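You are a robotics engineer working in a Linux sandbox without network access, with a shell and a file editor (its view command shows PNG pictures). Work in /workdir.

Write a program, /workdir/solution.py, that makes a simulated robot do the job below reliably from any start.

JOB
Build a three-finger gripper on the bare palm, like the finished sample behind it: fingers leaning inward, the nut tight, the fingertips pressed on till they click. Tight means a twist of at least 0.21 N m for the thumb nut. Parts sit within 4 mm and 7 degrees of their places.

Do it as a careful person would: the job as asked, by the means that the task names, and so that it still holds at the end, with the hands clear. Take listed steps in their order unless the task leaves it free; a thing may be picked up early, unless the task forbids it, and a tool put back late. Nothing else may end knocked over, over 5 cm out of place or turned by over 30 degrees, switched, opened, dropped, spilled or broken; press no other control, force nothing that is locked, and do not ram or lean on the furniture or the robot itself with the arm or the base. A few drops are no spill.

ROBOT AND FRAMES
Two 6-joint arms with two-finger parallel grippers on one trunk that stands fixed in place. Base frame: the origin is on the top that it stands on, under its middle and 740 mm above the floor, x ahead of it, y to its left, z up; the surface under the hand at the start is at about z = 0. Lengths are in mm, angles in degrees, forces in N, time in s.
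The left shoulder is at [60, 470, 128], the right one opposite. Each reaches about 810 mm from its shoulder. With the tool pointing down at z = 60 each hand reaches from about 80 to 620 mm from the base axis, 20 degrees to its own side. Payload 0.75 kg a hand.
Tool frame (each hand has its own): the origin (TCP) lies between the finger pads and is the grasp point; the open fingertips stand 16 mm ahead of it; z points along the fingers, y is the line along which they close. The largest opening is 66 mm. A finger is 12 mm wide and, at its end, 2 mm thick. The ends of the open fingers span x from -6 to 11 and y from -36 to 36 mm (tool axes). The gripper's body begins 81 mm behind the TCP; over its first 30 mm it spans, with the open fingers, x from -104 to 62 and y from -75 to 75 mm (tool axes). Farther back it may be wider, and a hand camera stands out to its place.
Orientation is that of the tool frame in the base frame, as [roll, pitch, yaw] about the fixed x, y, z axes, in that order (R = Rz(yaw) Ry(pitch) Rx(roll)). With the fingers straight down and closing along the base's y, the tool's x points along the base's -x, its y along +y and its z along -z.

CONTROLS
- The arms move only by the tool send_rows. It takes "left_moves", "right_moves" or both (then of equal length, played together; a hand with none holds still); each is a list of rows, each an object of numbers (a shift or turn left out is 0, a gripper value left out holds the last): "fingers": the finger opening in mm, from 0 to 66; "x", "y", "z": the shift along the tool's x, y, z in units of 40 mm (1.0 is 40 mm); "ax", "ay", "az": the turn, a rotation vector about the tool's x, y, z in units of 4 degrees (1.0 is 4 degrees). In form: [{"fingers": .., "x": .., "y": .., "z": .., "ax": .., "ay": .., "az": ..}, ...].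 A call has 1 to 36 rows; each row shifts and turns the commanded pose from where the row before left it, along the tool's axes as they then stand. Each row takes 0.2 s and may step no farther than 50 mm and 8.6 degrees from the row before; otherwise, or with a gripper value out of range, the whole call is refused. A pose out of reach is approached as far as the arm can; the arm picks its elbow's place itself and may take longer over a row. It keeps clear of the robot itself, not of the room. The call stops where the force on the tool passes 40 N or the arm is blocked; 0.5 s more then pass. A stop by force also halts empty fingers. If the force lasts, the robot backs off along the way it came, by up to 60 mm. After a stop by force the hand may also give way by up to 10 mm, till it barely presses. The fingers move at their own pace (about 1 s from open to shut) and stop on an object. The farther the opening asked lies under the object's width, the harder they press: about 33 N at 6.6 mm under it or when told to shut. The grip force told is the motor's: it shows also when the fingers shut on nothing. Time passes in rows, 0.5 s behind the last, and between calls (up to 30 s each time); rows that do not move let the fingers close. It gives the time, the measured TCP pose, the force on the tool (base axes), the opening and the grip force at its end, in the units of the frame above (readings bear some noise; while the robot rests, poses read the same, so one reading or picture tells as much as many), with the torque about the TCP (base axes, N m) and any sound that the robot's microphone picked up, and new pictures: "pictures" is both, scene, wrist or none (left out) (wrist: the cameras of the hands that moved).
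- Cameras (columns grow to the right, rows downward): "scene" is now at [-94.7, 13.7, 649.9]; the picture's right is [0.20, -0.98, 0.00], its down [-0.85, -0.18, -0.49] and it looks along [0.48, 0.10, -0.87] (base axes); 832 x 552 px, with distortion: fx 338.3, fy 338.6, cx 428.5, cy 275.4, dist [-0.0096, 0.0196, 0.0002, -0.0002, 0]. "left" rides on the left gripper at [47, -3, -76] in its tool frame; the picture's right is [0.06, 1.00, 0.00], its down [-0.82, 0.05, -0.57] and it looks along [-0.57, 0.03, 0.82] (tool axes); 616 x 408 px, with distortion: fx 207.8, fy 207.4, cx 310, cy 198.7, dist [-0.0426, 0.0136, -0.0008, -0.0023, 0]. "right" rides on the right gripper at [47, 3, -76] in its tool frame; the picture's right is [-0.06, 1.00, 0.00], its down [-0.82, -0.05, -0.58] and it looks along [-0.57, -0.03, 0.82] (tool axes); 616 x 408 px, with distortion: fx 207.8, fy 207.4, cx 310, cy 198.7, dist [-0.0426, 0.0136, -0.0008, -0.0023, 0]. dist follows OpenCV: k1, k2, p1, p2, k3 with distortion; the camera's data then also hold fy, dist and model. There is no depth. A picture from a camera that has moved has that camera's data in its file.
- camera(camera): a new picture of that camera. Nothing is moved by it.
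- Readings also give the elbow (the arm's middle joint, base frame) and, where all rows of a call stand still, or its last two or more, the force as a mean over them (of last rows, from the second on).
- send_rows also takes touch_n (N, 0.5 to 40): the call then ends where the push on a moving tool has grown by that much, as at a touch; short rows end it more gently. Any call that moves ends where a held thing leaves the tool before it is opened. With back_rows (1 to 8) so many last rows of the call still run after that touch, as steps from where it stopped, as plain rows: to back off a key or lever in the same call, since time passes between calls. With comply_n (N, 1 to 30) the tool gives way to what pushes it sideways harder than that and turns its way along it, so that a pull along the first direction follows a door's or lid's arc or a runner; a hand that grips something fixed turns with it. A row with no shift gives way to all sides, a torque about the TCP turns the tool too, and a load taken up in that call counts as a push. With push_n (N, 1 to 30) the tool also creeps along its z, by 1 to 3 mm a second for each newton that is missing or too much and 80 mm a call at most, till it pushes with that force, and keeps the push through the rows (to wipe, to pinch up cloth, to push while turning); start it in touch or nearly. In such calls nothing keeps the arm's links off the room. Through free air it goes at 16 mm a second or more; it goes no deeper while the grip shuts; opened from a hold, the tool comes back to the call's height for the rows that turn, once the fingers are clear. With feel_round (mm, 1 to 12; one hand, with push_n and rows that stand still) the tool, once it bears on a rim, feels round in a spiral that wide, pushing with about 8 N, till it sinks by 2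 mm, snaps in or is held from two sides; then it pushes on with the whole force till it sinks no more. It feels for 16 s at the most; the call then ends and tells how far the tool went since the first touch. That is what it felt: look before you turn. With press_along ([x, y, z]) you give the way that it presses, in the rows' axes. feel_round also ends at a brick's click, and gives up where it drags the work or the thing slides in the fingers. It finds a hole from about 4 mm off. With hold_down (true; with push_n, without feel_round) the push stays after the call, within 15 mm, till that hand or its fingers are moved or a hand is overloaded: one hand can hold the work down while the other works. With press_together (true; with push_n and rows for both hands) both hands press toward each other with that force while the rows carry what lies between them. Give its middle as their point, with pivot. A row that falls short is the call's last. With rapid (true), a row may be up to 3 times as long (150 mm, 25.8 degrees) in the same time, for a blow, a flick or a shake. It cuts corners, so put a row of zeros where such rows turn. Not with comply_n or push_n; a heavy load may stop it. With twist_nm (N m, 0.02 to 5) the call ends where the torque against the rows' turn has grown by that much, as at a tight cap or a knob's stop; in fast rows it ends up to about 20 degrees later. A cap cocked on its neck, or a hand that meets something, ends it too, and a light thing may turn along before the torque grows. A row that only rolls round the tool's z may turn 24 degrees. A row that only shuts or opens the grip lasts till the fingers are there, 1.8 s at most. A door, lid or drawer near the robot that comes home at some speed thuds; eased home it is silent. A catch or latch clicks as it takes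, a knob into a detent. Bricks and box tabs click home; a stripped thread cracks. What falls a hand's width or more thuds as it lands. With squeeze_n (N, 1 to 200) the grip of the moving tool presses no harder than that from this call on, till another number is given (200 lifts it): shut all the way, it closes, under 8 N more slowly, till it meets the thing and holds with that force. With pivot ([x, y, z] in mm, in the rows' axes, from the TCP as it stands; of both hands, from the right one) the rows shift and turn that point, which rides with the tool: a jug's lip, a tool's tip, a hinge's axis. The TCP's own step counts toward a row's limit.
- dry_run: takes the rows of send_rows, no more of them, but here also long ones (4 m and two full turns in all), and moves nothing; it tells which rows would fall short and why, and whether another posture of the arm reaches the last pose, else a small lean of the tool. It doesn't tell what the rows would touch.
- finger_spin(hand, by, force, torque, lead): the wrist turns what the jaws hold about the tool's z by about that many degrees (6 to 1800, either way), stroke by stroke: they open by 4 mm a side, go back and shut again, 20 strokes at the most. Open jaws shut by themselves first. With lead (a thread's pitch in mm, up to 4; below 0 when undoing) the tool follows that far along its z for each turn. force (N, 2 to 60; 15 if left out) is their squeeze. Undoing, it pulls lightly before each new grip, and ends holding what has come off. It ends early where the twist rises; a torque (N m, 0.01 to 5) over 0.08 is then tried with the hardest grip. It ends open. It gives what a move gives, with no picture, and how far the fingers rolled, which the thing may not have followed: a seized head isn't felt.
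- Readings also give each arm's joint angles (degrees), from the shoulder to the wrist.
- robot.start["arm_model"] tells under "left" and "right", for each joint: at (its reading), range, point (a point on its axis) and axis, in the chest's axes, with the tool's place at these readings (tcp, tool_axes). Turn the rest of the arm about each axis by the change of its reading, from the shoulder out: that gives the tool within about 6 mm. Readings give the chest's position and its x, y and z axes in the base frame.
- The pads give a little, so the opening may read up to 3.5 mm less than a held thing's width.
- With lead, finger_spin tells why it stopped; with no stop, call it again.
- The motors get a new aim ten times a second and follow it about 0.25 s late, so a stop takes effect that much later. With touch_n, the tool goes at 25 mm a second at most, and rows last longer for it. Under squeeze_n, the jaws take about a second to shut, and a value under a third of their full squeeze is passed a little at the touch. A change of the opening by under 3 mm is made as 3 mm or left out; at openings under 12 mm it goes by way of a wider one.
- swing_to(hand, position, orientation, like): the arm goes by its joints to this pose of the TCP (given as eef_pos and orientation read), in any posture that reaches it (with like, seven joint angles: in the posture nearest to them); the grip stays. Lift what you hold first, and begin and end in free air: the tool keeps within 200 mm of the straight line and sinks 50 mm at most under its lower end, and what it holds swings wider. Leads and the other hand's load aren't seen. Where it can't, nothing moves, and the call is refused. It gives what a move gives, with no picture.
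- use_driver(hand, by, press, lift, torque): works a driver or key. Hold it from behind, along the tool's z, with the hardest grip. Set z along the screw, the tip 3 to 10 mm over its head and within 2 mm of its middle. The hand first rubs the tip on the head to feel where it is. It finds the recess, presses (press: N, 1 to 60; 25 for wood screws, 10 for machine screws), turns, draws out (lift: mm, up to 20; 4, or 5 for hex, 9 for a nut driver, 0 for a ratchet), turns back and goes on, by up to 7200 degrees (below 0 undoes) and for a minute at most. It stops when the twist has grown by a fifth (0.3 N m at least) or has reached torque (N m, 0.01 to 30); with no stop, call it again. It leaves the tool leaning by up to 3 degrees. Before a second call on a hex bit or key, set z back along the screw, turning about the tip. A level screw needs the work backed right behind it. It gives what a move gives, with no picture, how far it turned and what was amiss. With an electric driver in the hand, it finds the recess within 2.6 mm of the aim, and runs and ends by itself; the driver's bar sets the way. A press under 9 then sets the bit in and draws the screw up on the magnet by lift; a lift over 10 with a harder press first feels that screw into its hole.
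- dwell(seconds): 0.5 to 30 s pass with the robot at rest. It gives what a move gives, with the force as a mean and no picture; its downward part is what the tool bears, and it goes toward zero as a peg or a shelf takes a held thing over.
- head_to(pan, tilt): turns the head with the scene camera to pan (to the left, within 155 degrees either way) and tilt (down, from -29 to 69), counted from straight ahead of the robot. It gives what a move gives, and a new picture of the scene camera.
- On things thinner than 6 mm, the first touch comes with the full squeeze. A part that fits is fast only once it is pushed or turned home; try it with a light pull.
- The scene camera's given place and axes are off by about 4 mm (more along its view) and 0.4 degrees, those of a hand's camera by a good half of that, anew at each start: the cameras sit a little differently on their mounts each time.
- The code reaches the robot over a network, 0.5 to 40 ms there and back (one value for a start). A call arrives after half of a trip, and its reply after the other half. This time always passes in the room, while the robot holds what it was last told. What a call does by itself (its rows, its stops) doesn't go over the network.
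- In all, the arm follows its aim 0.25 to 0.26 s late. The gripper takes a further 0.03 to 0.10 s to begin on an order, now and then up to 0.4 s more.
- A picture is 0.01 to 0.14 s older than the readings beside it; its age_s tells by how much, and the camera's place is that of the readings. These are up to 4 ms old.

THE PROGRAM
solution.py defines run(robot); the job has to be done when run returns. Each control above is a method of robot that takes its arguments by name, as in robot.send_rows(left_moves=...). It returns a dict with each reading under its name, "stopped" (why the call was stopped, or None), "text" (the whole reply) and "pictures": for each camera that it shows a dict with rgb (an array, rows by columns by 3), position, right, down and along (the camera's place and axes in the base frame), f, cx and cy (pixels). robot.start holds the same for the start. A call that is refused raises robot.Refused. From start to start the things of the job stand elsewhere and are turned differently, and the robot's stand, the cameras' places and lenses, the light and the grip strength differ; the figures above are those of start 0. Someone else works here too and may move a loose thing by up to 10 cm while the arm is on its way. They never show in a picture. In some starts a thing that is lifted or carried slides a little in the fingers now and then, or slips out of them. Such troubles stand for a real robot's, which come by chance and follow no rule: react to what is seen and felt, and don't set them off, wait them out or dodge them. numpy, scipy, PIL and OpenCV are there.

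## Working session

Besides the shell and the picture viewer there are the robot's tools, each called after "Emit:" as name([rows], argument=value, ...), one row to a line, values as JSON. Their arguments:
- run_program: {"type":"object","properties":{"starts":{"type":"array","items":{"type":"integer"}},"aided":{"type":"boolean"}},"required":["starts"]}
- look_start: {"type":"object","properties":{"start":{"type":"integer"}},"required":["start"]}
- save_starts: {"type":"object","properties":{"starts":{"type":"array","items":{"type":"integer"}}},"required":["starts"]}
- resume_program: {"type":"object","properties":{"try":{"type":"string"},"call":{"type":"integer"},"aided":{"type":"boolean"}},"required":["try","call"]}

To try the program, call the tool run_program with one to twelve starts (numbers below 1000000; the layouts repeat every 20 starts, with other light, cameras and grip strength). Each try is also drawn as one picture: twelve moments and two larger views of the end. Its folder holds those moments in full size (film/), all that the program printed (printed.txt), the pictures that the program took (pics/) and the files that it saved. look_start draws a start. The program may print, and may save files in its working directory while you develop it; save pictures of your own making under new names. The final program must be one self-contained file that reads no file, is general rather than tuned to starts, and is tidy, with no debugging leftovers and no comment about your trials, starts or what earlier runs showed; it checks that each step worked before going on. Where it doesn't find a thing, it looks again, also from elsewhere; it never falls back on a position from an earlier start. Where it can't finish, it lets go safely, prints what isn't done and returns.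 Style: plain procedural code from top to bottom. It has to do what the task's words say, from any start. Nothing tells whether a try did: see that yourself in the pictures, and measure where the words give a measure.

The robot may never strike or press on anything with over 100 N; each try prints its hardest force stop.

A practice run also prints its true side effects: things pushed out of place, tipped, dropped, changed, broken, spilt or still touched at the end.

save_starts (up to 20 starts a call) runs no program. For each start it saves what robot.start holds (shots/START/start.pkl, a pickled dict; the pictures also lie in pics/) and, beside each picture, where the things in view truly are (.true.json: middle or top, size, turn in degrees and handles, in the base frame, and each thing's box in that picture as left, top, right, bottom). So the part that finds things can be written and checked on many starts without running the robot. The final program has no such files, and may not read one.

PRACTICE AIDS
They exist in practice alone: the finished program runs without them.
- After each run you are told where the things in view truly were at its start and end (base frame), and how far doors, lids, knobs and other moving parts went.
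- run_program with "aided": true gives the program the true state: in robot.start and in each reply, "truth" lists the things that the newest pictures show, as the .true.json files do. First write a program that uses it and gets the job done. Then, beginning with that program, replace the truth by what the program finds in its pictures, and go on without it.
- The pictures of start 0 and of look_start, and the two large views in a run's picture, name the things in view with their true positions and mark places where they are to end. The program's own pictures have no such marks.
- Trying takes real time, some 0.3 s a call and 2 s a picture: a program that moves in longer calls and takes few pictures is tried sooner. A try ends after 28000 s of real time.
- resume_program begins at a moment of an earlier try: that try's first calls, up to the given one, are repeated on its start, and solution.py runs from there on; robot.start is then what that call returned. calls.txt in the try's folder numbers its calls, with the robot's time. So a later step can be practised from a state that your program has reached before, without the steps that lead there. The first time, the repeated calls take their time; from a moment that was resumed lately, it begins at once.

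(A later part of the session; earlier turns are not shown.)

```bash
cd /workdir && cat src/a_base.py src/c_arm.py
```

```text
"""Builds the three-finger gripper on the bare palm: knuckles, clamp plate, nut, fingers, tips.

Lengths are in mm, angles in degrees, forces in N. A pose is a 4 x 4 matrix, in the base frame
unless its name says otherwise. A part's frame has its origin at the middle of its foot, z up and,
once it is mounted, x pointing away from the palm's stud.
"""
import itertools
from types import SimpleNamespace as Record

import cv2
import numpy as np
from numpy.linalg import inv, norm
from scipy.optimize import least_squares, lsq_linear
from scipy.spatial import ConvexHull
from scipy.spatial.transform import Rotation


class Trouble(Exception):
    """A step did not work; the message says what was seen or felt."""


# ---------------------------------------------------------------- poses

UP = np.array([0.0, 0.0, 1.0])


def shift(x=0.0, y=0.0, z=0.0):
    pose = np.eye(4)
    pose[:3, 3] = x, y, z
    return pose


def turn(axis, degrees):
    i, j = {"x": (1, 2), "y": (2, 0), "z": (0, 1)}[axis]
    pose = np.eye(4)
    pose[i, i] = pose[j, j] = np.cos(np.radians(degrees))
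    pose[j, i] = np.sin(np.radians(degrees))
    pose[i, j] = -pose[j, i]
    return pose


def from_step(step):
    """The pose given by a shift and a rotation vector."""
    pose = shift(*step[:3])
    pose[:3, :3] = cv2.Rodrigues(np.radians(np.asarray(step[3:], float)))[0]
    return pose


def to_step(pose):
    return np.r_[pose[:3, 3], Rotation.from_matrix(pose[:3, :3]).as_rotvec(degrees=True)]


def place(pose, points):
    return np.asarray(points, float) @ pose[:3, :3].T + pose[:3, 3]


def angle_between(a, b):
    return np.degrees(np.arccos(np.clip(a @ b / (norm(a) * norm(b)), -1, 1)))


def heading(vector):
    return np.degrees(np.arctan2(vector[1], vector[0]))


# ---------------------------------------------------------------- arms

# Width of the band in which a joint's friction holds it against its motor, shoulder to wrist.
STICKY = np.array([0.3, 2.0, 0.7, 0.1, 0.3, 0.4])
DOWN = turn("y", 180)


def make_arm(robot, side):
    start = robot.start
    model = start["arm_model"][side]
    points = np.array(model["point"], float)
    shoulder, elbow, wrist = points[1], points[3], points[5]
    arm = Record(robot=robot, side=side, bias=np.zeros(6), slack=np.zeros(6), held=None, grip=None, grasp=None, clicked=False,
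                 shoulder=np.array(start["chest position"]) + shoulder @ np.array(start["chest axes"]),
                 lengths=(norm(elbow - shoulder), norm(wrist - elbow), norm(model["tcp"] - wrist)))
    take_readings(arm, start)
    arm.aim = arm.read
    real = [0, 1, 3, 4, 5, 6]
    zero = (arm.q - np.array(model["at"])[real]) * [0, 1, 1, 0, 1, 0]
    arm.low, arm.high = np.array(model["range"], float)[real].T + zero
    arm.low[[2, 4]] = 12, 12
    arm.mount = arm.nominal_mount = inv(arm.read) @ camera_pose(start["pictures"][side])
    return arm


def links(arm, q):
    """Elbow, wrist and tool pose at the joint angles q."""
    elbow = shift(*arm.shoulder) @ turn("z", q[0]) @ turn("y", q[1]) @ shift(z=arm.lengths[0])
    wrist = elbow @ turn("y", q[2]) @ shift(z=arm.lengths[1])
    tool = wrist @ turn("z", q[3]) @ turn("y", q[4]) @ turn("z", q[5]) @ shift(z=arm.lengths[2])
    return elbow[:3, 3], wrist[:3, 3], tool


def joints(arm, tool):
    """Joint angles, elbow up, for a tool pose; the elbow is straight where that is too far off."""
    upper, fore, hand = arm.lengths
    reach = tool[:3, 3] - hand * tool[:3, 2] - arm.shoulder
    bend = np.arccos(np.clip((reach @ reach - upper ** 2 - fore ** 2) / (2 * upper * fore), -1, 1))
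    lean = np.arctan2(norm(reach[:2]), reach[2]) - np.arctan2(fore * np.sin(bend), upper + fore * np.cos(bend))
    rest = (turn("z", heading(reach)) @ turn("y", np.degrees(lean + bend))).T @ tool
    pitch = np.arccos(np.clip(rest[2, 2], -1, 1))
    return np.r_[heading(reach), np.degrees([lean, bend]), heading(rest[:2, 2]), np.degrees(pitch),
                 heading((-rest[2, 0], rest[2, 1]))]


def room_in_joints(arm, tool):
    """How far the nearest joint is from its end at that tool pose."""
    q = joints(arm, tool)
    return min((q - arm.low).min(), (arm.high - q).min())


def tool_pose(arm):
    """Where the tool truly is: the readings, corrected by the joints' calibration."""
    return links(arm, arm.q + arm.bias)[2]


def take_readings(arm, reply):
    arm.read = shift(*reply[arm.side + "_eef_pos"])
    arm.read[:3, :3] = Rotation.from_euler("xyz", reply[arm.side + "_orientation"], degrees=True).as_matrix()
    arm.q = joints(arm, arm.read)
    arm.opening = reply[arm.side + "_opening"]
    arm.force = np.array(reply[arm.side + "_contact_force"])
    arm.twist = -np.array(reply[arm.side + "_moment"]) @ arm.read[:3, 2]
    arm.clicked = arm.clicked or any(sound in str(reply.get("heard")) for sound in ("snap", "click"))


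def play(arm, rows, **options):
    reply = arm.robot.send_rows(**{arm.side + "_moves": rows}, **options)
    take_readings(arm, reply)
    if reply["stopped"] or "out of reach" in reply["text"]:
        arm.aim, arm.slack = arm.read, np.zeros(6)
        raise Trouble(f"the {arm.side} arm stopped short: {reply['stopped'] or 'out of reach'}")
    return reply


def row_to(arm, aim):
    """The row that takes the command to this pose."""
    step, arm.aim = to_step(inv(arm.aim) @ aim) / [40, 40, 40, 4, 4, 4], aim
    return {name: value for name, value in zip(("x", "y", "z", "ax", "ay", "az"), step.tolist()) if abs(value) > 1e-9}


def send(arm, aims):
    """Commands the tool through these poses, one a row."""
    for first in range(0, len(aims), 36):
        before, aimed = arm.q, joints(arm, arm.aim)
        play(arm, [row_to(arm, aim) for aim in aims[first:first + 36]])
        arm.slack = np.clip(arm.slack + joints(arm, arm.aim) - aimed - (arm.q - before), -STICKY / 2, STICKY / 2)


def move_joints(arm, goals, pace=30.0):
    """Moves through these true joint angles, taking up the friction where a joint turns back."""
    aimed, q, slack, aims = joints(arm, arm.aim), arm.q + arm.bias, arm.slack, []
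    for goal in goals:
        change = goal - q
        wanted = slack + (np.sign(change) * STICKY / 2 - slack) * np.clip(abs(change) / (0.05 + 0.06 * STICKY), 0, 1) ** 2
        aimed = aimed + wanted - slack
        path = [links(arm, aimed + change * t)[2] for t in np.linspace(0, 1, 9)]
        steps = abs(np.array([to_step(inv(a) @ b) for a, b in zip(path, path[1:])]))
        count = int(8 * max(norm(steps[:, :3], axis=1).max() / pace, norm(steps[:, 3:], axis=1).max() / 5.5)) + 1
        aims += [links(arm, aimed + change * (i + 1) / count)[2] for i in range(count)]
        aimed, q, slack = aimed + change, goal, wanted
    send(arm, aims)


def move_straight(arm, goal, pace=15.0):
    now = tool_pose(arm)
    step = to_step(inv(now) @ goal)
    count = int(norm(step[:3]) / 25) + 1
    move_joints(arm, [joints(arm, now @ from_step(step * (i + 1) / count)) for i in range(count)], pace)


def joint_rates(arm, point):
    """How a point of the tool (given in its frame) shifts and the tool turns, per degree of each joint."""
    now, rates = tool_pose(arm), []
    for step in 0.01 * np.eye(6):
        then = links(arm, arm.q + arm.bias + step)[2]
        rates.append(np.r_[place(then, point) - place(now, point), to_step(then @ inv(now))[3:]] * 100)
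    return np.array(rates).T


def miss_of(arm, goal, point):
    now = tool_pose(arm)
    return np.r_[place(goal, point) - place(now, point), to_step(goal @ inv(now))[3:]]


def nudge(arm, goal, point):
    """A small move toward the goal, as exact as can be for the point's level place.

    A joint that turns back stops at an uncertain angle, so it does that only where the others can't make up for it.
    """
    weights = np.array([4, 4, 1.2, 2, 2, 2.5])
    rates, miss = joint_rates(arm, point) * weights[:, None], miss_of(arm, goal, point) * weights
    best = None
    for back in itertools.product((False, True), repeat=3):
        free = np.r_[back, True, True, True]
        low, high = np.where(free | (arm.slack < 0), -np.inf, 0), np.where(free | (arm.slack >= 0), np.inf, 0)
        solution = lsq_linear(rates, miss, (low, high), "bvls")
        cost = 2 * solution.cost + np.dot(back, (3, 14, 10))
        if best is None or cost < best.cost:
            best = Record(cost=cost, change=solution.x)
    move_joints(arm, [arm.q + arm.bias + best.change], 8)


def settle(arm, goal, point=(0, 0, 0), across=1.0, along=2.0, tries=5):
    """Brings the tool to the goal, its point to within the given level and upright distances."""
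    if norm(miss_of(arm, goal, point)) > 14:
        move_straight(arm, goal)
    for _ in range(tries):
        miss = miss_of(arm, goal, point)
        if norm(miss[:2]) < across and abs(miss[2]) < along and norm(miss[3:]) < 1.5 + across / 2:
            break
        nudge(arm, goal, point)


def set_jaws(arm, opening, squeeze=200):
    play(arm, [{"fingers": float(opening)}], squeeze_n=squeeze)


def roll(arm, degrees, sink=0.0):
    """Turns the wrist's last joint alone, sinking twice by a little on the way, and rests for a steady reading."""
    count, aims = int(abs(degrees) / 23) + 1, [arm.aim]
    for number in range(count):
        if sink and number in (count // 4, 3 * count // 4):
            aims.append(aims[-1] @ shift(z=sink / 2))
        aims.append(aims[-1] @ turn("z", degrees / count))
    send(arm, aims[1:] + aims[-1:] * 4)


def camera_pose(picture):
    pose = shift(*picture["position"])
    pose[:3, :3] = Rotation.from_matrix(np.c_[picture["right"], picture["down"], picture["along"]]).as_matrix()
    return pose
```

```bash
cd /workdir && cat src/j_mount.py src/k_job.py
```

```text
# ---------------------------------------------------------------- mounting

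def see_host(cell, view, host):
    """Corrects the pose of what stands on the table under the host, and of the host on it."""
    root = host
    while root.on:
        root = root.on
    fit = track(cell, view, root, (3, 3, 2, 1, 1, 2), 5)
    for reach, yaws in ((8, range(-9, 10, 3)), (40, range(-32, 33, 4))):
        if fit.share < 0.65:
            fit = max(fit, track(cell, view, root, (reach, reach, 2, 1, 1, 3), reach, yaws), key=lambda fit: fit.share)
    if fit.share < 0.45:
        raise Trouble(f"the {root.kind} is not where it was seen")
    shift_all(cell, root, fit.change)
    fit = fit_edges(view, bodies_of([host]), all_but(cell, [host]), shift(*middle_of(host)), (0.7, 0.7, 0.5, 0.4, 0.4, 1))
    if fit.share > 0.5:
        shift_all(cell, host, fit.change)


def over_seat(carry, height):
    """The tool's pose that holds the part in line with its seat, that high over it."""
    return shift(*carry.aside, height) @ seat_pose(carry.seat) @ carry.spin @ inv(carry.arm.grip)


def offset_from_seat(carry):
    return (tool_pose(carry.arm) @ carry.arm.grip - seat_pose(carry.seat))[:3, 3]


def see_both(cell, carry):
    view = wrist_view(carry.arm)
    see_grip(carry.arm, view)
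    see_host(cell, view, carry.seat.host)


def lower(carry, height):
    nudge(carry.arm, over_seat(carry, height), carry.arm.grip[:3, 3])
    return offset_from_seat(carry)[2]


def line_up(cell, carry, aside):
    """Brings the held part down to just over its seat in steady steps, which the joints follow best."""
    arm, entry = carry.arm, carry.seat.entry
    carry.aside = aside
    if offset_from_seat(carry)[2] < entry + 20:
        move_straight(arm, shift(z=entry + 26 - offset_from_seat(carry)[2]) @ tool_pose(arm), 8)
    see_both(cell, carry)
    move_straight(arm, over_seat(carry, entry + 26))
    move_straight(arm, over_seat(carry, entry + 17))
    for _ in range(3):
        if offset_from_seat(carry)[2] > entry + 10:
            lower(carry, max(entry + 7, offset_from_seat(carry)[2] - 6))
    see_both(cell, carry)
    lower(carry, entry + 3)
    if norm(offset_from_seat(carry)[:2] - aside) > 0.8:
        lower(carry, min(offset_from_seat(carry)[2], entry + 3) - 1)


def enter(cell, carry, depth):
    """Lowers the held part that far into or onto its seat.

    On the rim it is shifted under a light push; if that fails, it is lifted and lined up anew, at last a little aside.
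    The height at which it met the rim tells how far the camera misjudges its distance.
    """
    arm, entry, misjudged = carry.arm, carry.seat.entry, np.zeros(2)
    for aside in ((0, 0), (0, 0), (0, 0), (1, 0), (-0.5, 0.9), (-0.5, -0.9), (-1, 0), (0.5, -0.9), (0.5, 0.9)):
        line_up(cell, carry, misjudged + aside)
        free, touches = min(arm.force[2], 3), 0
        for _ in range(8):
            push = arm.force[2] - free
            touches += push > 4
            if push > 14 or touches > 3:
                break
            if lower(carry, offset_from_seat(carry)[2] - np.clip(4.5 - 0.7 * push, -1, 4.5)) < entry - depth:
                return
        ray = tool_pose(arm)[:3, :3] @ (arm.grip[:3, 3] - arm.mount[:3, 3])
        misjudged = 0.7 * np.clip(offset_from_seat(carry)[2] - entry, -3, 3) * ray[:2] / min(ray[2], -0.6 * norm(ray))
    raise Trouble(f"the {carry.seat.kind} does not go in")


def sink(carry):
    """Lowers a part that has entered till it bears on its seat."""
    for _ in range(10):
        height = lower(carry, max(offset_from_seat(carry)[2] - 6, -4))
        if height < 0 or carry.arm.force[2] > (6 if height < 2 else 14):
            break


def press_on(cell, carry):
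    """Pushes the held tip onto its peg till it clicks. Only while it has missed the peg may it be lifted again."""
    arm = carry.arm
    for aside in ((0, 0), (0, 0), (1.5, 0), (-0.8, 1.3), (-0.8, -1.3)):
        line_up(cell, carry, np.array(aside))
        arm.clicked = False
        for _ in range(16):
            height = lower(carry, offset_from_seat(carry)[2] - 4)
            if arm.clicked or height < -6 or arm.force[2] > (18 if height > 7 else 30):
                break
        if arm.clicked or height < 7:
            carry.thing.fast = arm.clicked
            return
    raise Trouble("the tip does not go onto its peg")


def fit_seat(cell, view, thing, seat):
    """Looks for the part in line with the seat, at any height; says whether it shows there and whether it sits in it."""
    guesses = [[(thing.shape, seat_pose(seat) @ shift(z=height))] for height in range(0, int(seat.entry) + 1, 3)]
    fit = best_fit(view, guesses, all_but(cell, [thing]), (0.5, 0.5, 1.5, 1, 1, 2), 3, keep=4)
    fit.off = to_step(inv(seat_pose(seat)) @ fit.pose)
    inside = silhouette(view, [(thing.shape, fit.pose)]) > silhouette(view, view.hand, 1)
    fit.cover = view.colours[thing.shape.colour][inside].sum() / (inside.sum() + 30)
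    fit.shows = fit.share > 0.42 and fit.cover > 0.35 and norm(fit.off[:2]) < 4
    fit.sits = fit.shows and (thing.kind in ("nut", "tip") or fit.off[2] < 4.5 and norm(fit.off[3:5]) < 5)
    return fit


def take_as_seated(thing, seat, fit):
    thing.pose, thing.on = seat_pose(seat) @ from_step(fit.off * [0.5, 0.5, 0, 0, 0, 0.5]), seat.host


def check_seated(cell, arm, thing, seat):
    """Makes sure from a picture that the part sits in its seat; only then does it count as mounted."""
    view = wrist_view(arm)
    see_host(cell, view, seat.host)
    fit = fit_seat(cell, view, thing, seat)
    if not fit.sits:
        forget(cell, thing)
        raise Trouble(f"the {thing.kind} does not sit in its seat")
    take_as_seated(thing, seat, fit)


def mount(cell, carry):
    arm, seat = cell.arms[carry.side], carry.seat
    carry.arm, carry.spin, carry.aside = arm, inv(seat_pose(seat)) @ carry.end, np.zeros(2)
    travel(cell, arm, over_seat(carry, seat.entry + 26))
    if seat.kind == "tip":
        press_on(cell, carry)
    elif seat.kind == "nut":
        enter(cell, carry, 4)
    else:
        enter(cell, carry, 5)
        sink(carry)
    check_seated(cell, arm, let_go(arm), seat)


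def press_home(cell, tip):
    """Pushes with shut jaws on a tip that sits on its peg but has not clicked."""
    here = starts_of(cell, tip)
    carry = best_carry(tip, here, here)
    if carry.cost == np.inf:
        raise Trouble("no hand reaches the tip")
    arm, end = cell.arms[carry.side], np.array([3.3, 0, 16.5])

    def over_tip(height):
        goal = carry.start @ carry.grasp.pose
        return shift(*place(tip.pose, (0, 0, 27 + height)) - place(goal, end)) @ goal

    clear_for(cell, arm)
    set_jaws(arm, 30)
    travel(cell, arm, over_tip(40))
    see_host(cell, wrist_view(arm), tip.on)
    set_jaws(arm, 0)
    move_straight(arm, over_tip(26))
    move_straight(arm, over_tip(16))
    arm.clicked = False
    for _ in range(16):
        height = (tool_pose(arm) - over_tip(0))[2, 3]
        tip.fast = arm.clicked or arm.force[2] > 28
        if tip.fast or height < -8:
            break
        nudge(arm, over_tip(height - 4), end)
    move_straight(arm, over_tip(40), 8)
    if not tip.fast:
        forget(cell, tip)
        raise Trouble("the tip is not on its peg")


# ---------------------------------------------------------------- the nut

PITCH = 1.5
SWEEP = 140
TIGHT = 0.21


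def over_stud(cell, arm, height):
    """The tool's pose, pointing down, with its last joint at zero, that high over the nut's seat."""
    spot = place(cell.palm.pose, (0, 0, PALM_TOP + 22 + height))
    return shift(*spot) @ turn("z", heading(spot - arm.shoulder)) @ DOWN


def see_nut(cell, arm, nut):
    """How high over its seat the nut is on the stud."""
    view, seat = wrist_view(arm), shift(z=PALM_TOP + 22)
    see_host(cell, view, cell.palm)
    guesses = [[(nut.shape, cell.palm.pose @ seat @ shift(z=height))] for height in range(0, 16, 3)]
    fit = best_fit(view, guesses, all_but(cell, [nut]), (0.3, 0.3, 2, 0.5, 0.5, 1), 2)
    if fit.share < 0.4 or fit.cover < 0.5:
        forget(cell, nut)
        raise Trouble("the nut is not on the stud")
    height = (fit.pose - cell.palm.pose @ seat)[2, 3]
    nut.pose = cell.palm.pose @ seat @ shift(z=height)
    return height


def centre_on_nut(cell, arm, nut):
    """Sets the open jaws round the nut, with the wrist's last axis on the stud's. Returns the nut's height."""
    move_straight(arm, over_stud(cell, arm, 56), 8)
    height = see_nut(cell, arm, nut)
    move_straight(arm, over_stud(cell, arm, height + 44))
    move_straight(arm, over_stud(cell, arm, height + 33))
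    nudge(arm, over_stud(cell, arm, height + 26), np.zeros(3))
    nudge(arm, over_stud(cell, arm, height + 20), np.zeros(3))
    settle(arm, over_stud(cell, arm, height + 19), across=1.0, along=4, tries=2)
    return height


def stroke(arm):
    """Turns the nut on with a light grip, which slips once it bears on the plate. Returns whether it did."""
    roll(arm, -SWEEP - arm.q[5] - 6)
    roll(arm, 6)
    free = arm.twist
    set_jaws(arm, 0, squeeze=15)
    if not 24 < arm.opening < 32:
        raise Trouble(f"the jaws shut to {arm.opening:.0f} mm on the nut")
    roll(arm, 2 * SWEEP, sink=1.4 * PITCH * SWEEP / 180)
    bears = arm.twist - free > 0.07
    set_jaws(arm, 42)
    return bears


def wrench(arm):
    """Turns the nut on with the hardest grip, a little at a time. Returns the most twist that it took."""
    roll(arm, -arm.q[5] - 6)
    roll(arm, 6)
    free, twists = arm.twist, []
    set_jaws(arm, 0)
    for _ in range(20):
        roll(arm, 3)
        twists.append(arm.twist - free)
        if min(twists[-2:]) > 1.35 * TIGHT and len(twists) > 1:
            break
    set_jaws(arm, 42)
    return max(min(pair) for pair in zip(twists, twists[1:]))


def tighten(cell, nut):
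    """Runs the nut down its thread and tightens it."""
    arm = min(cell.arms.values(), key=lambda arm: norm(arm.shoulder - nut.pose[:3, 3]))
    clear_for(cell, arm)
    set_jaws(arm, 42)
    travel(cell, arm, over_stud(cell, arm, 56))
    for _ in range(8):
        centre_on_nut(cell, arm, nut)
        twist = wrench(arm) if any(stroke(arm) for _ in range(3)) else 0.0
        roll(arm, -arm.q[5])
        if twist > 1.1 * TIGHT:
            move_straight(arm, over_stud(cell, arm, 56), 8)
            nut.fast = see_nut(cell, arm, nut) < 3
            if nut.fast:
                return
    raise Trouble("the nut does not get tight")


# ---------------------------------------------------------------- the job

MOST_STEPS = 45
MOST_TROUBLES = 6


def make_cell(robot):
    cell = Record(robot=robot, arms={side: make_arm(robot, side) for side in ("left", "right")}, scene_error=np.eye(4))
    cell.things = [make_thing("mast", np.eye(4))] + [make_thing("base", shift(*arm.shoulder[:2])) for arm in cell.arms.values()]
    cell.palm, cell.calibrated, cell.refuted = None, False, {kind: [] for kind in WANTED}
    return cell


def carry_one(cell, kind):
    """Mounts one part of that kind, or brings one nearer to being mounted. Fingers that lie need the most room and go first."""
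    things = held_parts(cell) or [thing for thing in loose(cell, kind) if kind == "finger" and not thing.on] or loose(cell, kind)
    if not things:
        raise Trouble(f"no loose {kind} is in sight")
    carry = plan(cell, things, open_seats(cell, things[0].kind))
    arm = cell.arms[carry.side]
    clear_for(cell, arm)
    if not arm.held:
        pick(cell, carry)
    if carry.seat:
        mount(cell, carry)
    else:
        put_down(cell, arm, carry.end)


def next_step(cell):
    """Does the first thing that is not yet done. Returns False when there is none."""
    for kind in ORDER:
        for thing in mounted(cell, kind):
            if kind in ("nut", "tip") and not thing.fast and not held_parts(cell):
                (tighten if kind == "nut" else press_home)(cell, thing)
                return True
        if open_seats(cell, kind):
            carry_one(cell, kind)
            return True
    return False


def inspect(cell):
    """Looks the gripper over with a hand's camera: what sits in its seats, what is gone, what lies loose on the palm."""
    arm = min(cell.arms.values(), key=lambda arm: norm(arm.shoulder - cell.palm.pose[:3, 3]) + 1000 * bool(arm.held))
    clear_for(cell, arm)
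    set_jaws(arm, 66)
    views = []
    for outward, sideways, roll in ((10, 0, 0), (-10, 0, -90), (0, 0, 110)):
        goal = viewpoint(cell, arm, outward, sideways, roll)
        if goal is not None:
            travel(cell, arm, goal)
            views.append(wrist_view(arm))
            see_host(cell, views[-1], cell.palm)
            views[-1].palm = cell.palm.pose
    for view in views:
        change = cell.palm.pose @ inv(view.palm)
        view.pose, view.back, view.hand = change @ view.pose, view.back @ inv(change), moved(view.hand, change)
    for kind in ORDER if views else ():
        for thing in mounted(cell, kind):
            seat = Record(host=thing.on, offset=inv(thing.on.pose) @ thing.pose, entry=12)
            bare = len(with_load(cell, thing)) == 1 and not (kind in ("knuckle", "plate") and mounted(cell, "nut"))
            if bare and not (kind == "nut" and thing.fast) and not any(fit_seat(cell, view, thing, seat).sits for view in views):
                forget(cell, thing)
        for seat in open_seats(cell, kind) if missing(cell, kind) else ():
            thing = make_thing(kind, None)
            fit = max((fit_seat(cell, view, thing, seat) for view in views), key=lambda fit: fit.shows + fit.share)
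            if fit.shows and fit.share > 0.55 and missing(cell, kind):
                cell.things.append(thing)
                thing.pose = fit.pose
                if fit.sits:
                    take_as_seated(thing, seat, fit)
        for view in views if kind != "plate" else ():
            found = search(view, kind, without(cell.things, [cell.palm]), missing(cell, kind), PALM_TOP) if missing(cell, kind) else []
            cell.things += [thing for thing in found if norm((middle_of(thing) - middle_of(cell.palm))[:2]) < 75]
    park(cell, arm)


def back_off(cell):
    """Gets both hands away from the work; what is still held stays held."""
    for arm in cell.arms.values():
        play(arm, [{}])
        if arm.held and arm.opening < arm.grasp.width - 6:
            forget(cell, arm.held)
            arm.held = None
        if not arm.held and arm.opening < 60:
            set_jaws(arm, max(arm.opening + 8, 30))
        if tool_pose(arm)[2, 3] < 230:
            move_joints(arm, [raised(arm, arm.q + arm.bias, 45)], 8)


def take_stock(cell):
    """Finds out where everything is, at the start and after a trouble."""
    back_off(cell)
    survey(cell)
    if not cell.calibrated:
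        calibrate(cell)
    if any(missing(cell, kind) for kind in ORDER):
        inspect(cell)
        look_around(cell)


def run(robot):
    cell, troubles, upset = make_cell(robot), 0, True
    for _ in range(MOST_STEPS):
        try:
            if upset:
                take_stock(cell)
                upset = False
            if not next_step(cell):
                inspect(cell)
                if not next_step(cell):
                    break
        except (Trouble, robot.Refused) as trouble:
            print("Trouble:", trouble)
            troubles, upset = troubles + 1, True
            if troubles > MOST_TROUBLES:
                break
    for arm in cell.arms.values():
        park(cell, arm)
```

```bash
cd /workdir && ls runs/018_start116 | head; cat dev/x_trace.py; f=$(find runs/018_start116 -name out.txt); grep -n "" $f | sed -n '/ nut/,$p' | cut -c1-200 | head -110
```

```text
calls.txt
f008_001_palm.jpg
f010_002_palm.jpg
f012_003_palm.jpg
f014_004_palm.jpg
f016_005_palm.jpg
f020_006_palm.jpg
f022_007_palm.jpg
f024_008_palm.jpg
f026_009_palm.jpg


# ================= development tracer (not part of the final program)
import pickle, time, os, sys
np.set_printoptions(suppress=True, precision=2, linewidth=220)
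_T = Record(out=None, n=0, depth=0, cell=None, pics=0, last=None, truth=[], keys=0, t0=time.time())
def log(*a):
    if _T.out is None: _T.out = open("out.txt", "w")
    print("%3d" % _T.n + " " * _T.depth, *[round(float(x), 2) if isinstance(x, (float, np.floating)) else x for x in a], file=_T.out, flush=True)
class Spy:
    def __init__(self, robot): self._r = robot; self.start = robot.start; self.Refused = robot.Refused
    def __getattr__(self, name):
        f = getattr(self._r, name)
        def call(**k):
            _T.n += 1
            if _T.n > 1100 or time.time() - _T.t0 > 2100: log("WATCHDOG"); raise SystemExit("watchdog")
            r = f(**k); _T.last = r
            if r.get("pictures") and r.get("truth"): _T.truth = r["truth"]["things"] if isinstance(r["truth"], dict) else r["truth"]
            if "heard" in r["text"] and not _T.keys: _T.keys = 1; log("keys", [(a, b) for a, b in r.items() if "heard" in a or "sound" in a])
            notes = [l for l in r["text"].split("\n") if l and not any(l.startswith(p) for p in ("left_", "right_", "clock", "chest", "head pan", "truth")) and "picture" not in l.lower()[:12]]
            notes = [l for l in notes if any(w in l.lower() for w in ("click", "thud", "crack", "sound", "heard", "stop", "slip", "left the", "felt", "roll", "twist", "short"))]
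            if notes: log("   >>", name, {a: b for a, b in k.items() if "moves" not in a}, " | ".join(notes)[:500])
            return r
        return call
_KIND = {'gripper palm': 'palm', 'clamp plate': 'plate', 'knuckle': 'knuckle', 'gripper finger': 'finger', 'thumb nut': 'nut', 'rubber fingertip': 'tip', 'finger holder': 'holder'}
_MID = {'palm': (0, 0, 48), 'plate': (0, 0, 11), 'knuckle': (-8, 0, 19), 'finger': (-3.5, 0, 49), 'nut': (0, 0, 7.5), 'tip': (0, 0, 13.5), 'holder': (0, 0, 12)}
def true_of(thing):
    m = place(thing.pose, _MID[thing.kind])
    c = [t for t in _T.truth if _KIND.get(t["name"]) == thing.kind]
    return min(c, key=lambda t: norm(np.array(t["centre"]) - m)) if c else None
def err_of(thing):
    t = true_of(thing)
    return place(thing.pose, _MID[thing.kind]) - t["centre"] if t else np.full(3, np.nan)
def _snap(view, groups, others, name):
    U = [project(view, visible_edges(view, b, others)[:, :3]) for b in groups]
    A = np.vstack(U + [project(view, place(b[0][1], b[0][0].corners)) for b in groups])
    x0, y0 = np.clip(A.min(0) - 20, 0, view.size - 40).astype(int); x1, y1 = np.clip(A.max(0) + 20, 40, view.size).astype(int)
    x1, y1 = max(x1, x0 + 40), max(y1, y0 + 40)
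    s = 480 / max(x1 - x0, y1 - y0)
    im = cv2.resize((255 * (view.rgb[y0:y1, x0:x1, ::-1] / 255.) ** 0.75).astype(np.uint8), None, fx=s, fy=s, interpolation=cv2.INTER_CUBIC)
    for u, col in zip(U, itertools.cycle([(0, 0, 255), (0, 255, 255)])):
        for p in u: cv2.circle(im, tuple(np.round(((p - [x0, y0] + 0.5) * s - 0.5) * 8).astype(int)), 7, col, -1, cv2.LINE_AA, 3)
    cv2.putText(im, "%d %s" % (_T.n, name), (4, 16), 0, 0.5, (255, 255, 255), 1)
    _T.pics += 1
    cv2.imwrite("f%03d_%03d_%s.jpg" % (_T.n, _T.pics, name), im)
def _wrap(name, after=None, before=None, quiet=False):
    f = globals()[name]
    def g(*a, **k):
        pre = before(*a, **k) if before else None
        if not quiet: _T.depth += 1
        try:
            r = f(*a, **k)
        except Trouble as e:
            if not getattr(e, "seen", 0): log("TROUBLE in", name, ":", e); e.seen = 1
            raise
        finally:
            if not quiet: _T.depth -= 1
        if after: after(r, pre, *a, **k)
        return r
    globals()[name] = g
def _state(cell):
    arms = {s: {k: v for k, v in vars(a).items() if k not in ("robot", "held", "grasp")} for s, a in cell.arms.items()}
    idx = lambda t: next((i for i, o in enumerate(cell.things) if o is t), None)
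    for s, a in cell.arms.items():
        arms[s]["held"] = idx(a.held); arms[s]["grasp"] = a.grasp
    return dict(n=_T.n, arms=arms, things=[(t.kind, t.pose, idx(t.on)) for t in cell.things], fast=[t.fast for t in cell.things], scene_error=cell.scene_error,
                extra={k: v for k, v in vars(cell).items() if k not in ("robot", "arms", "things", "palm", "scene_error")})
def checkpoint(cell): pickle.dump(_state(cell), open("state%03d.pkl" % _T.n, "wb"))
def restore(robot, st):
    cell = Record(robot=robot, scene_error=st["scene_error"], **st["extra"]); _T.n = st["n"]
    cell.things = [make_thing(k, p) for k, p, _ in st["things"]]
    for t, (_, _, on) in zip(cell.things, st["things"]): t.on = None if on is None else cell.things[on]
    cell.arms = {s: Record(robot=robot, **a) for s, a in st["arms"].items()}
    for a in cell.arms.values(): a.held = None if a.held is None else cell.things[a.held]
    for t, f in zip(cell.things, st["fast"]): t.fast = f
    cell.palm = of_kind(cell, "palm")[0]; _T.cell = cell
    return cell
def _tr(r, pre, cell, view, thing, doubt, reach, yaws=(0,)):
    if view.size[0] > 700 and r.share > 0.5: return
    log("track", thing.kind, "share %.2f amt %.0f cover %.2f" % (r.share, r.amount, r.cover), np.r_[(r.pose - thing.pose)[:3, 3], to_step(r.change)[3:]])
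    g = with_load(cell, thing); _snap(view, [moved(bodies_of(g), r.change)], all_but(cell, g), thing.kind)
_wrap("track", _tr, quiet=True)
def _sg(r, pre, arm, view):
    v = Record(**{**vars(view), "hand": view.hand[:2]}); b = [(arm.held.shape, arm.held.pose)]
    f = fit_edges(v, b, [], arm.held.pose, [1e-3] * 6, reaches=(1.5,))
    log("grip", "share %.2f amt %.0f" % (f.share, f.amount), "change", to_step(arm.grip @ inv(pre))[[0, 2, 4]], "vs plan", to_step(arm.grip @ arm.grasp.pose), "open", arm.opening); _snap(v, [b], [], "grip")
_wrap("see_grip", _sg, lambda arm, view: arm.grip, quiet=True)
def _sb(r, pre, cell, carry):
    if _T.truth:
        R = tool_pose(carry.arm)[:3, :3].T
        log("relerr", carry.seat.kind, R @ (err_of(carry.arm.held) - err_of(carry.seat.host)), "host", R @ err_of(carry.seat.host))
_wrap("see_both", _sb, quiet=True)
_wrap("see_nut", lambda r, pre, cell, arm, nut: log("nut height", r, "palm", cell.palm.pose[:2, 3], heading(cell.palm.pose[:2, 0]), true_of(nut) and true_of(nut)["centre"]), quiet=True)
_wrap("roll", lambda r, pre, arm, d, sink=0: log("roll", d, "twist", "%.3f" % arm.twist, "q6", arm.q[5], "open", arm.opening, "F", arm.force, "off", (tool_pose(arm) - over_stud(_T.cell, arm, 0))[:3, 3]), quiet=True)
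_wrap("make_cell", lambda r, pre, robot: setattr(_T, "cell", r), quiet=True)
_wrap("wrench", lambda r, pre, arm: log("TIGHT", r))
def _nd(r, pre, arm, goal, point): sys._getframe(2).f_code.co_name == "lower" or log("nudge", pre, "->", miss_of(arm, goal, point), "F", arm.force)
_wrap("nudge", _nd, lambda arm, goal, point: miss_of(arm, goal, point)[:3], quiet=True)
_wrap("solve_biases", lambda r, pre, cell, *a: log("misfit", r, np.r_[cell.arms["left"].bias, cell.arms["right"].bias]), quiet=True)
def _pl(r, pre, cell, things, seats):
    log("plan", r.thing.kind, r.side, "pitch", r.grasp.pitch, "w", r.grasp.width, "cost", r.cost, "from", r.start[:3, 3], "to", r.end[:3, 3], "seat" if r.seat else "RELAY", "%.1fs" % (time.process_time() - pre), "real %.0fs" % (time.time() - _T.t0))
_wrap("plan", _pl, lambda cell, *a: (checkpoint(cell), time.process_time())[1])
def _sv(r, pre, cell): log("survey", "; ".join("%s%s %.0f %.0f %.0f/%.0f" % (t.kind, "*" if t.on else "", *t.pose[:2, 3], heading(t.pose[:2, 0]), angle_between(t.pose[:3, 2], UP)) for t in cell.things[3:]))
_wrap("survey", _sv)
def _fs(r, pre, cell, view, thing, seat):
    log("seatfit", thing.kind, "share %.2f cover %.2f" % (r.share, r.cover), r.off, r.sits); _snap(view, [[(thing.shape, r.pose)]], all_but(cell, [thing]), "seat")
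_wrap("fit_seat", _fs, quiet=True)
def _cs(r, pre, cell, arm, thing, seat): log("SEATED", thing.kind, true_of(thing) and (true_of(thing)["centre"], true_of(thing)["tilt"]))
_wrap("check_seated", _cs)
_wrap("lower", lambda r, pre, carry, h: log("lower", round(h, 1), "at", offset_from_seat(carry), "rot", miss_of(carry.arm, over_seat(carry, 0), np.zeros(3))[3:], "F", carry.arm.force), quiet=True)
for _n in ("pick", "mount", "put_down", "calibrate", "line_up", "let_go", "tighten", "press_home", "back_off", "inspect", "look_around"):
    if _n in globals(): _wrap(_n, before=(lambda n: lambda *a, **k: log(n))(_n))
_wrap("travel", quiet=True)
_SENDS = []
def _sd(r, pre, arm, aims, **o):
    _SENDS.append(dict(n=_T.n, side=arm.side, q0=pre[0], a0=pre[1], aims=[joints(arm, a) for a in aims], q1=arm.q, F=arm.force, held=arm.held and arm.held.kind, o=o))
_wrap("send", _sd, lambda arm, aims, **o: (arm.q, joints(arm, arm.aim)), quiet=True)
_run = run
def run(robot):
    try: _run(Spy(robot))
    finally: pickle.dump(_SENDS, open("sends.pkl", "wb")); log("END real %.0fs" % (time.time() - _T.t0), "clock", _T.last and _T.last.get("clock"))
2:  5 survey stand 616 173 -4/0; sample* 616 173 -4/0; palm 331 -3 107/0; plate 437 192 -0/0; knuckle 313 257 -163/0; knuckle 502 368 39/0; knuckle 421 285 -155/0; nut 260 153 -0/0; holder 420 -193 11
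3:  5 calibrate
4:  8  track palm share 0.94 amt 187 cover 0.91 [-7.68  0.72 -0.05 -1.1   4.03 -3.58]
5:  8  misfit 0.29 [-1.58  0.17  0.01  4.28 -1.03 -1.53 -0.    0.   -0.   -0.   -0.    0.  ]
6: 10  track palm share 0.98 amt 210 cover 0.91 [-0.71 -2.67  0.02 -0.56  0.01 -0.03]
7: 10  misfit 0.57 [-1.84  0.13  0.08  4.78 -0.61 -4.26 -0.   -0.    0.    0.   -0.   -0.  ]
8: 12  track palm share 0.91 amt 200 cover 0.87 [ 0.86  1.47 -0.59  0.35  0.16  0.21]
9: 12  misfit 0.78 [-1.96  0.25 -0.1   4.97 -0.59 -4.74 -0.   -0.    0.    0.   -0.   -0.  ]
10: 14  track palm share 0.96 amt 219 cover 0.85 [-1.19 -0.93 -0.7  -0.18  0.17  0.13]
11: 14  misfit 1.22 [-1.93  0.35 -0.26  4.93 -0.64 -4.61  0.   -0.   -0.    0.    0.   -0.  ]
12: 16  track palm share 1.00 amt 201 cover 0.91 [-0.44  0.27 -0.37 -0.24  0.02 -0.02]
13: 16  misfit 1.15 [-1.93  0.28 -0.16  4.95 -0.65 -4.64  0.    0.    0.   -0.    0.   -0.  ]
14: 20  track palm share 0.98 amt 209 cover 0.91 [ 9.45  3.23 -3.7  -0.22 -3.14  2.28]
15: 20  misfit 1.15 [-2.1   0.28 -0.17  4.95 -0.65 -4.65 -1.2  -0.1  -0.14  2.55  1.58  1.38]
16: 22  track palm share 0.98 amt 206 cover 0.91 [-0.56 -0.46 -0.1   0.18 -0.16  0.03]
17: 22  misfit 1.14 [-2.19  0.28 -0.16  4.95 -0.65 -4.64 -1.16 -0.02 -0.29  2.55  1.77  1.54]
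18: 24  track palm share 0.92 amt 209 cover 0.86 [ 0.85  2.52  1.19  0.28 -0.11  0.06]
19: 24  misfit 1.13 [-2.38  0.27 -0.15  4.95 -0.65 -4.63 -1.05 -0.59  0.67  2.49  1.31  1.83]
20: 26  track palm share 0.89 amt 208 cover 0.83 [ 1.18 -0.75 -0.56  0.35 -0.43 -0.08]
21: 26  misfit 2.13 [-2.34  0.26 -0.14  4.95 -0.65 -4.61 -1.02 -0.58  0.67  2.47  1.24  1.82]
22: 28  track palm share 0.98 amt 196 cover 0.91 [-0.38  0.8  -0.11  0.47  0.01  0.1 ]
23: 28  misfit 2.22 [-2.35  0.26 -0.14  4.95 -0.65 -4.61 -1.   -0.58  0.66  2.42  1.29  1.9 ]
24: 29 plan knuckle left pitch 0 w 24.0 cost 0.69 from [419.64 283.07  -0.21] to [316.03  41.65  45.75] seat 1.5s real 58s
25: 29 pick
26: 32  track knuckle share 0.95 amt 87 cover 0.88 [ 2.26 -0.1  -0.02 -0.46  0.09 -2.54]
27: 32  track knuckle share 0.93 amt 86 cover 0.88 [ 0.01 -0.02 -0.05 -0.06  0.01  0.05]
28: 34  track knuckle share 0.97 amt 87 cover 0.89 [ 0.2   0.04 -0.19  0.05  0.24  0.17]
29: 36  nudge [ 0.83 -0.57 -4.32] -> [-0.59  0.07  1.97  0.03 -0.25 -0.08] F [ 0.5 -0.2  1.6]
30: 37  nudge [-0.62  0.03 -3.03] -> [-0.09 -0.42  0.66 -0.04 -0.29 -0.13] F [ 1.2 -1.   1.7]
31: 40  grip share 0.98 amt 89 change [-0.7  -0.68  0.4 ] vs plan [-0.42 -0.01 -1.35 -0.09  0.15 -0.02] open 23.2
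32: 40 mount
33: 41  line_up
34: 42   grip share 0.89 amt 72 change [ 0.16 -0.25 -0.25] vs plan [-0.26 -0.18 -1.6  -0.22 -0.1  -0.16] open 23.2
35: 42   track palm share 0.96 amt 101 cover 0.75 [ 0.56  0.48  0.88  0.54 -0.57  0.44]
36: 45   lower 23.7 at [-0.01 -0.86 24.5 ] rot [ 0.15  0.31 -0.07] F [ 2.2 -4.2  0.6]
37: 46   lower 19 at [-0.33 -0.04 18.8 ] rot [0.15 0.29 0.12] F [ 2.9 -3.6  0. ]
38: 47   grip share 0.88 amt 72 change [ 0.04 -0.06 -0.01] vs plan [-0.21 -0.16 -1.66 -0.43 -0.12 -0.12] open 23.2
39: 47   track palm share 0.87 amt 102 cover 0.73 [-0.07 -0.84 -0.33 -0.59  0.23 -0.18]
40: 48   lower 15 at [-1.07 -0.31 15.01] rot [0.13 0.26 0.09] F [ 1.9 -4.5 -0.2]
41: 49   lower 14 at [-0.02  0.55 14.87] rot [0.23 0.18 0.1 ] F [ 1.9 -3.   1.2]
42: 50  lower 10.4 at [ 0.52 -0.21 11.03] rot [ 0.63  0.25 -0.01] F [ 1.4 -4.  -0.1]
43: 51  lower 6.5 at [ 0.36 -0.15  6.41] rot [ 0.85  0.29 -0.21] F [ 2.2 -3.   0.1]
44: 52  lower 0.4 at [-0.12 -0.63  0.68] rot [ 1.15  0.33 -0.1 ] F [ 2.5 -3.   4.4]
45: 53  lower -4 at [-0.08 -0.77  0.76] rot [ 2.    0.71 -0.09] F [ 1.6 -1.4  8. ]
46: 53  let_go
47: 56   track palm share 0.94 amt 145 cover 0.81 [-0.17  0.51 -0.05  0.24  0.13 -0.29]
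48: 56   seatfit knuckle share 0.85 cover 0.88 [-0.04  0.25  1.05 -0.44  0.51  0.51] True
49: 56  SEATED knuckle None
50: 56 plan knuckle left pitch -15 w 24.2 cost 2.43 from [311.75 254.82  -0.21] to [296.14 -39.97  46.04] seat 0.8s real 89s
51: 56 pick
52: 59  track knuckle share 0.93 amt 122 cover 0.69 [ 0.96  1.72  0.09  0.06  0.67 -1.85]
53: 59  track knuckle share 0.92 amt 120 cover 0.69 [-0.03  0.01  0.    0.01  0.07 -0.02]
54: 61  track knuckle share 0.88 amt 105 cover 0.67 [ 0.04  0.51  0.    0.45 -0.3  -0.13]
55: 63  nudge [ 2.77 -2.41 -4.18] -> [ 1.6  -0.19  1.19 -0.09 -0.41  0.  ] F [-0.8  0.8  2.1]
56: 64  nudge [ 1.9  -1.39 -3.65] -> [-0.26 -0.26  0.12 -0.16  0.15  0.01] F [-1.3  0.4  0.3]
57: 67  grip share 0.83 amt 93 change [ 0.06 -0.16  0.18] vs plan [-0.13 -0.06 -0.23 -0.19  0.07 -0.2 ] open 23.4
58: 67 mount
59: 68  line_up
60: 69   grip share 0.87 amt 93 change [-0.1   0.04  0.22] vs plan [-0.23 -0.09 -0.19 -0.3   0.29 -0.37] open 23.4
61: 69   track palm share 0.88 amt 194 cover 0.70 [ 0.42  0.37  0.37 -0.26  0.1  -0.07]
62: 72   lower 21.8 at [-0.57 -0.01 21.98] rot [ 0.25 -0.12 -0.04] F [ 3.  -6.8  0.1]
63: 73   grip share 0.87 amt 94 change [ 0.05 -0.07  0.02] vs plan [-0.18 -0.09 -0.26 -0.34  0.3  -0.37] open 23.4
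64: 73   track palm share 0.85 amt 178 cover 0.67 [-0.32  0.17  0.23 -0.03  0.2   0.02]
65: 74   lower 15 at [-0.68  0.56 14.96] rot [0.73 0.13 0.11] F [ 2.6 -6.   0.4]
66: 75   lower 14.0 at [ 0.34  0.22 15.54] rot [ 0.85  0.35 -0.31] F [ 1.1 -4.1 -0.5]
67: 76  lower 11.0 at [ 1.03 -0.87 14.15] rot [ 1.21  0.54 -0.22] F [ 1.9 -5.1 -0.4]
68: 77  lower 9.7 at [ 0.86 -0.48 12.51] rot [1.53 0.57 0.21] F [ 2.8 -4.6  3.5]
69: 78  lower 10.8 at [ 0.73 -0.36 12.5 ] rot [1.66 0.57 0.25] F [ 2.2 -5.4  4.4]
70: 79  lower 11.4 at [-0.25  0.59 11.49] rot [1.89 0.49 0.06] F [ 2.2 -4.4 -0.2]
71: 80  lower 7.2 at [-0.35  0.63 10.54] rot [ 0.4  -0.3   0.31] F [-2.3  3.4 -0.1]
72: 81  lower 6.3 at [-0.31  0.48  6.28] rot [ 0.09 -0.35 -0.12] F [-0.6  0.4  0.1]
73: 82  lower 0.3 at [-0.4  -0.56  0.94] rot [-0.21  0.14 -0.01] F [-1.3  2.1  2.9]
74: 83  lower -4 at [-0.5  -0.66  0.74] rot [-0.2   0.14 -0.  ] F [-5.7  9.5  7.7]
75: 83  let_go
76: 86   track palm share 0.86 amt 195 cover 0.70 [-0.05 -0.39  0.14  0.07  0.09 -0.11]
77: 86   seatfit knuckle share 0.86 cover 0.73 [ 0.19 -0.54  1.03 -0.7   0.29 -0.34] True
78: 86  SEATED knuckle None
79: 86 plan knuckle left pitch -15 w 24.0 cost 3.22 from [500.51 366.06  -0.23] to [377.26 -16.04  46.37] seat 0.4s real 125s
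80: 86 pick
81: 89  track knuckle share 0.92 amt 100 cover 0.87 [ 3.07 -0.86 -0.05  0.04 -0.36 -1.2 ]
82: 89  track knuckle share 0.91 amt 100 cover 0.87 [ 0.05  0.03 -0.08  0.01 -0.04  0.01]
83: 91  track knuckle share 0.93 amt 109 cover 0.88 [ 0.6  -0.23 -0.22 -0.07  0.18 -0.15]
84: 93  nudge [ 1.75  0.4  -3.97] -> [-0.25  0.38  1.55 -0.08  0.21  0.3 ] F [ 0.5 -1.2  0.5]
85: 94  nudge [ 0.79  1.17 -3.28] -> [-1.04  0.38  1.3   0.24  0.28  0.01] F [ 0.2 -0.5  1.3]
86: 95  nudge [-1.04  0.38  1.3 ] -> [-0.62  0.06  2.42  0.22  0.13  0.1 ] F [ 0.4 -0.1 -0.3]
87: 98  grip share 0.92 amt 105 change [-0.89  0.66  1.42] vs plan [-1.14 -0.16 -1.8  -0.38  1.39  0.22] open 23.2
88: 98 mount
89: 99  line_up
90:100   grip share 0.76 amt 86 change [ 0.25 -0.2  -0.67] vs plan [-0.87 -0.14 -2.02 -0.46  0.72 -0.18] open 23.2
91:100   track palm share 1.00 amt 83 cover 0.90 [-0.55 -0.07 -0.34  0.07 -0.37 -0.02]
92:103   lower 20.0 at [ 0.44  0.91 21.39] rot [ 0.06 -0.07  0.01] F [ 3.  -5.2  0.6]
93:104   grip share 0.83 amt 93 change [-0.02 -0.    0.14] vs plan [-0.9  -0.15 -2.01 -0.52  0.86 -0.17] open 23.2
94:104   track palm share 0.97 amt 90 cover 0.89 [ 0.06 -0.17  0.45 -0.13  0.04  0.03]
95:105   lower 15 at [ 0.02 -0.52 15.58] rot [ 0.48 -0.02 -0.09] F [ 4.3 -5.5  0. ]
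96:106  lower 11.1 at [-0.66  0.21  9.77] rot [ 0.35 -0.1   0.07] F [ 3.6 -6.7 -0.2]
97:107  lower 5.3 at [0.08 0.   5.7 ] rot [ 0.66  0.12 -0.17] F [ 3.5 -5.9  0.6]
98:108  lower -0.3 at [-0.17  0.46  1.24] rot [ 0.73  0.31 -0.17] F [ 3.  -5.   2.8]
99:109  lower -4 at [-0.03  0.09  1.64] rot [1.57 0.97 0.03] F [ 2.6 -4.9  4.8]
100:110  lower -4 at [-0.55  0.47  1.39] rot [0.8  0.57 0.27] F [-3.9  6.3 -0.4]
101:111  lower -4 at [-0.33 -0.56  0.75] rot [ 0.04  0.11 -0.02] F [-5.7  8.   4.9]
102:112  lower -4 at [-0.13 -0.68  0.66] rot [ 0.05  0.12 -0.23] F [-3.5  3.8 10.1]
103:112  let_go
104:115   track palm share 0.87 amt 131 cover 0.72 [ 0.03  0.11 -0.09  0.1   0.3   0.41]
105:115   seatfit knuckle share 0.84 cover 0.71 [-0.41 -0.74  0.94 -0.2   0.48 -0.31] True
106:115  SEATED knuckle None
107:115 plan plate left pitch 15 w 23.8 cost 1.21 from [435.53 190.08  -0.01] to [329.85  -4.71  58.49] seat 0.8s real 160s
108:115 pick
109:118  track plate share 0.86 amt 119 cover 0.90 [ 0.98 -0.35 -0.14 -0.21  0.2   0.01]
110:118  track plate share 0.86 amt 119 cover 0.90 [ 0.05 -0.03 -0.11 -0.04  0.01  0.01]
111:120  track plate share 0.82 amt 116 cover 0.90 [ 0.31 -0.28 -0.1  -0.28 -0.47  0.03]
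```

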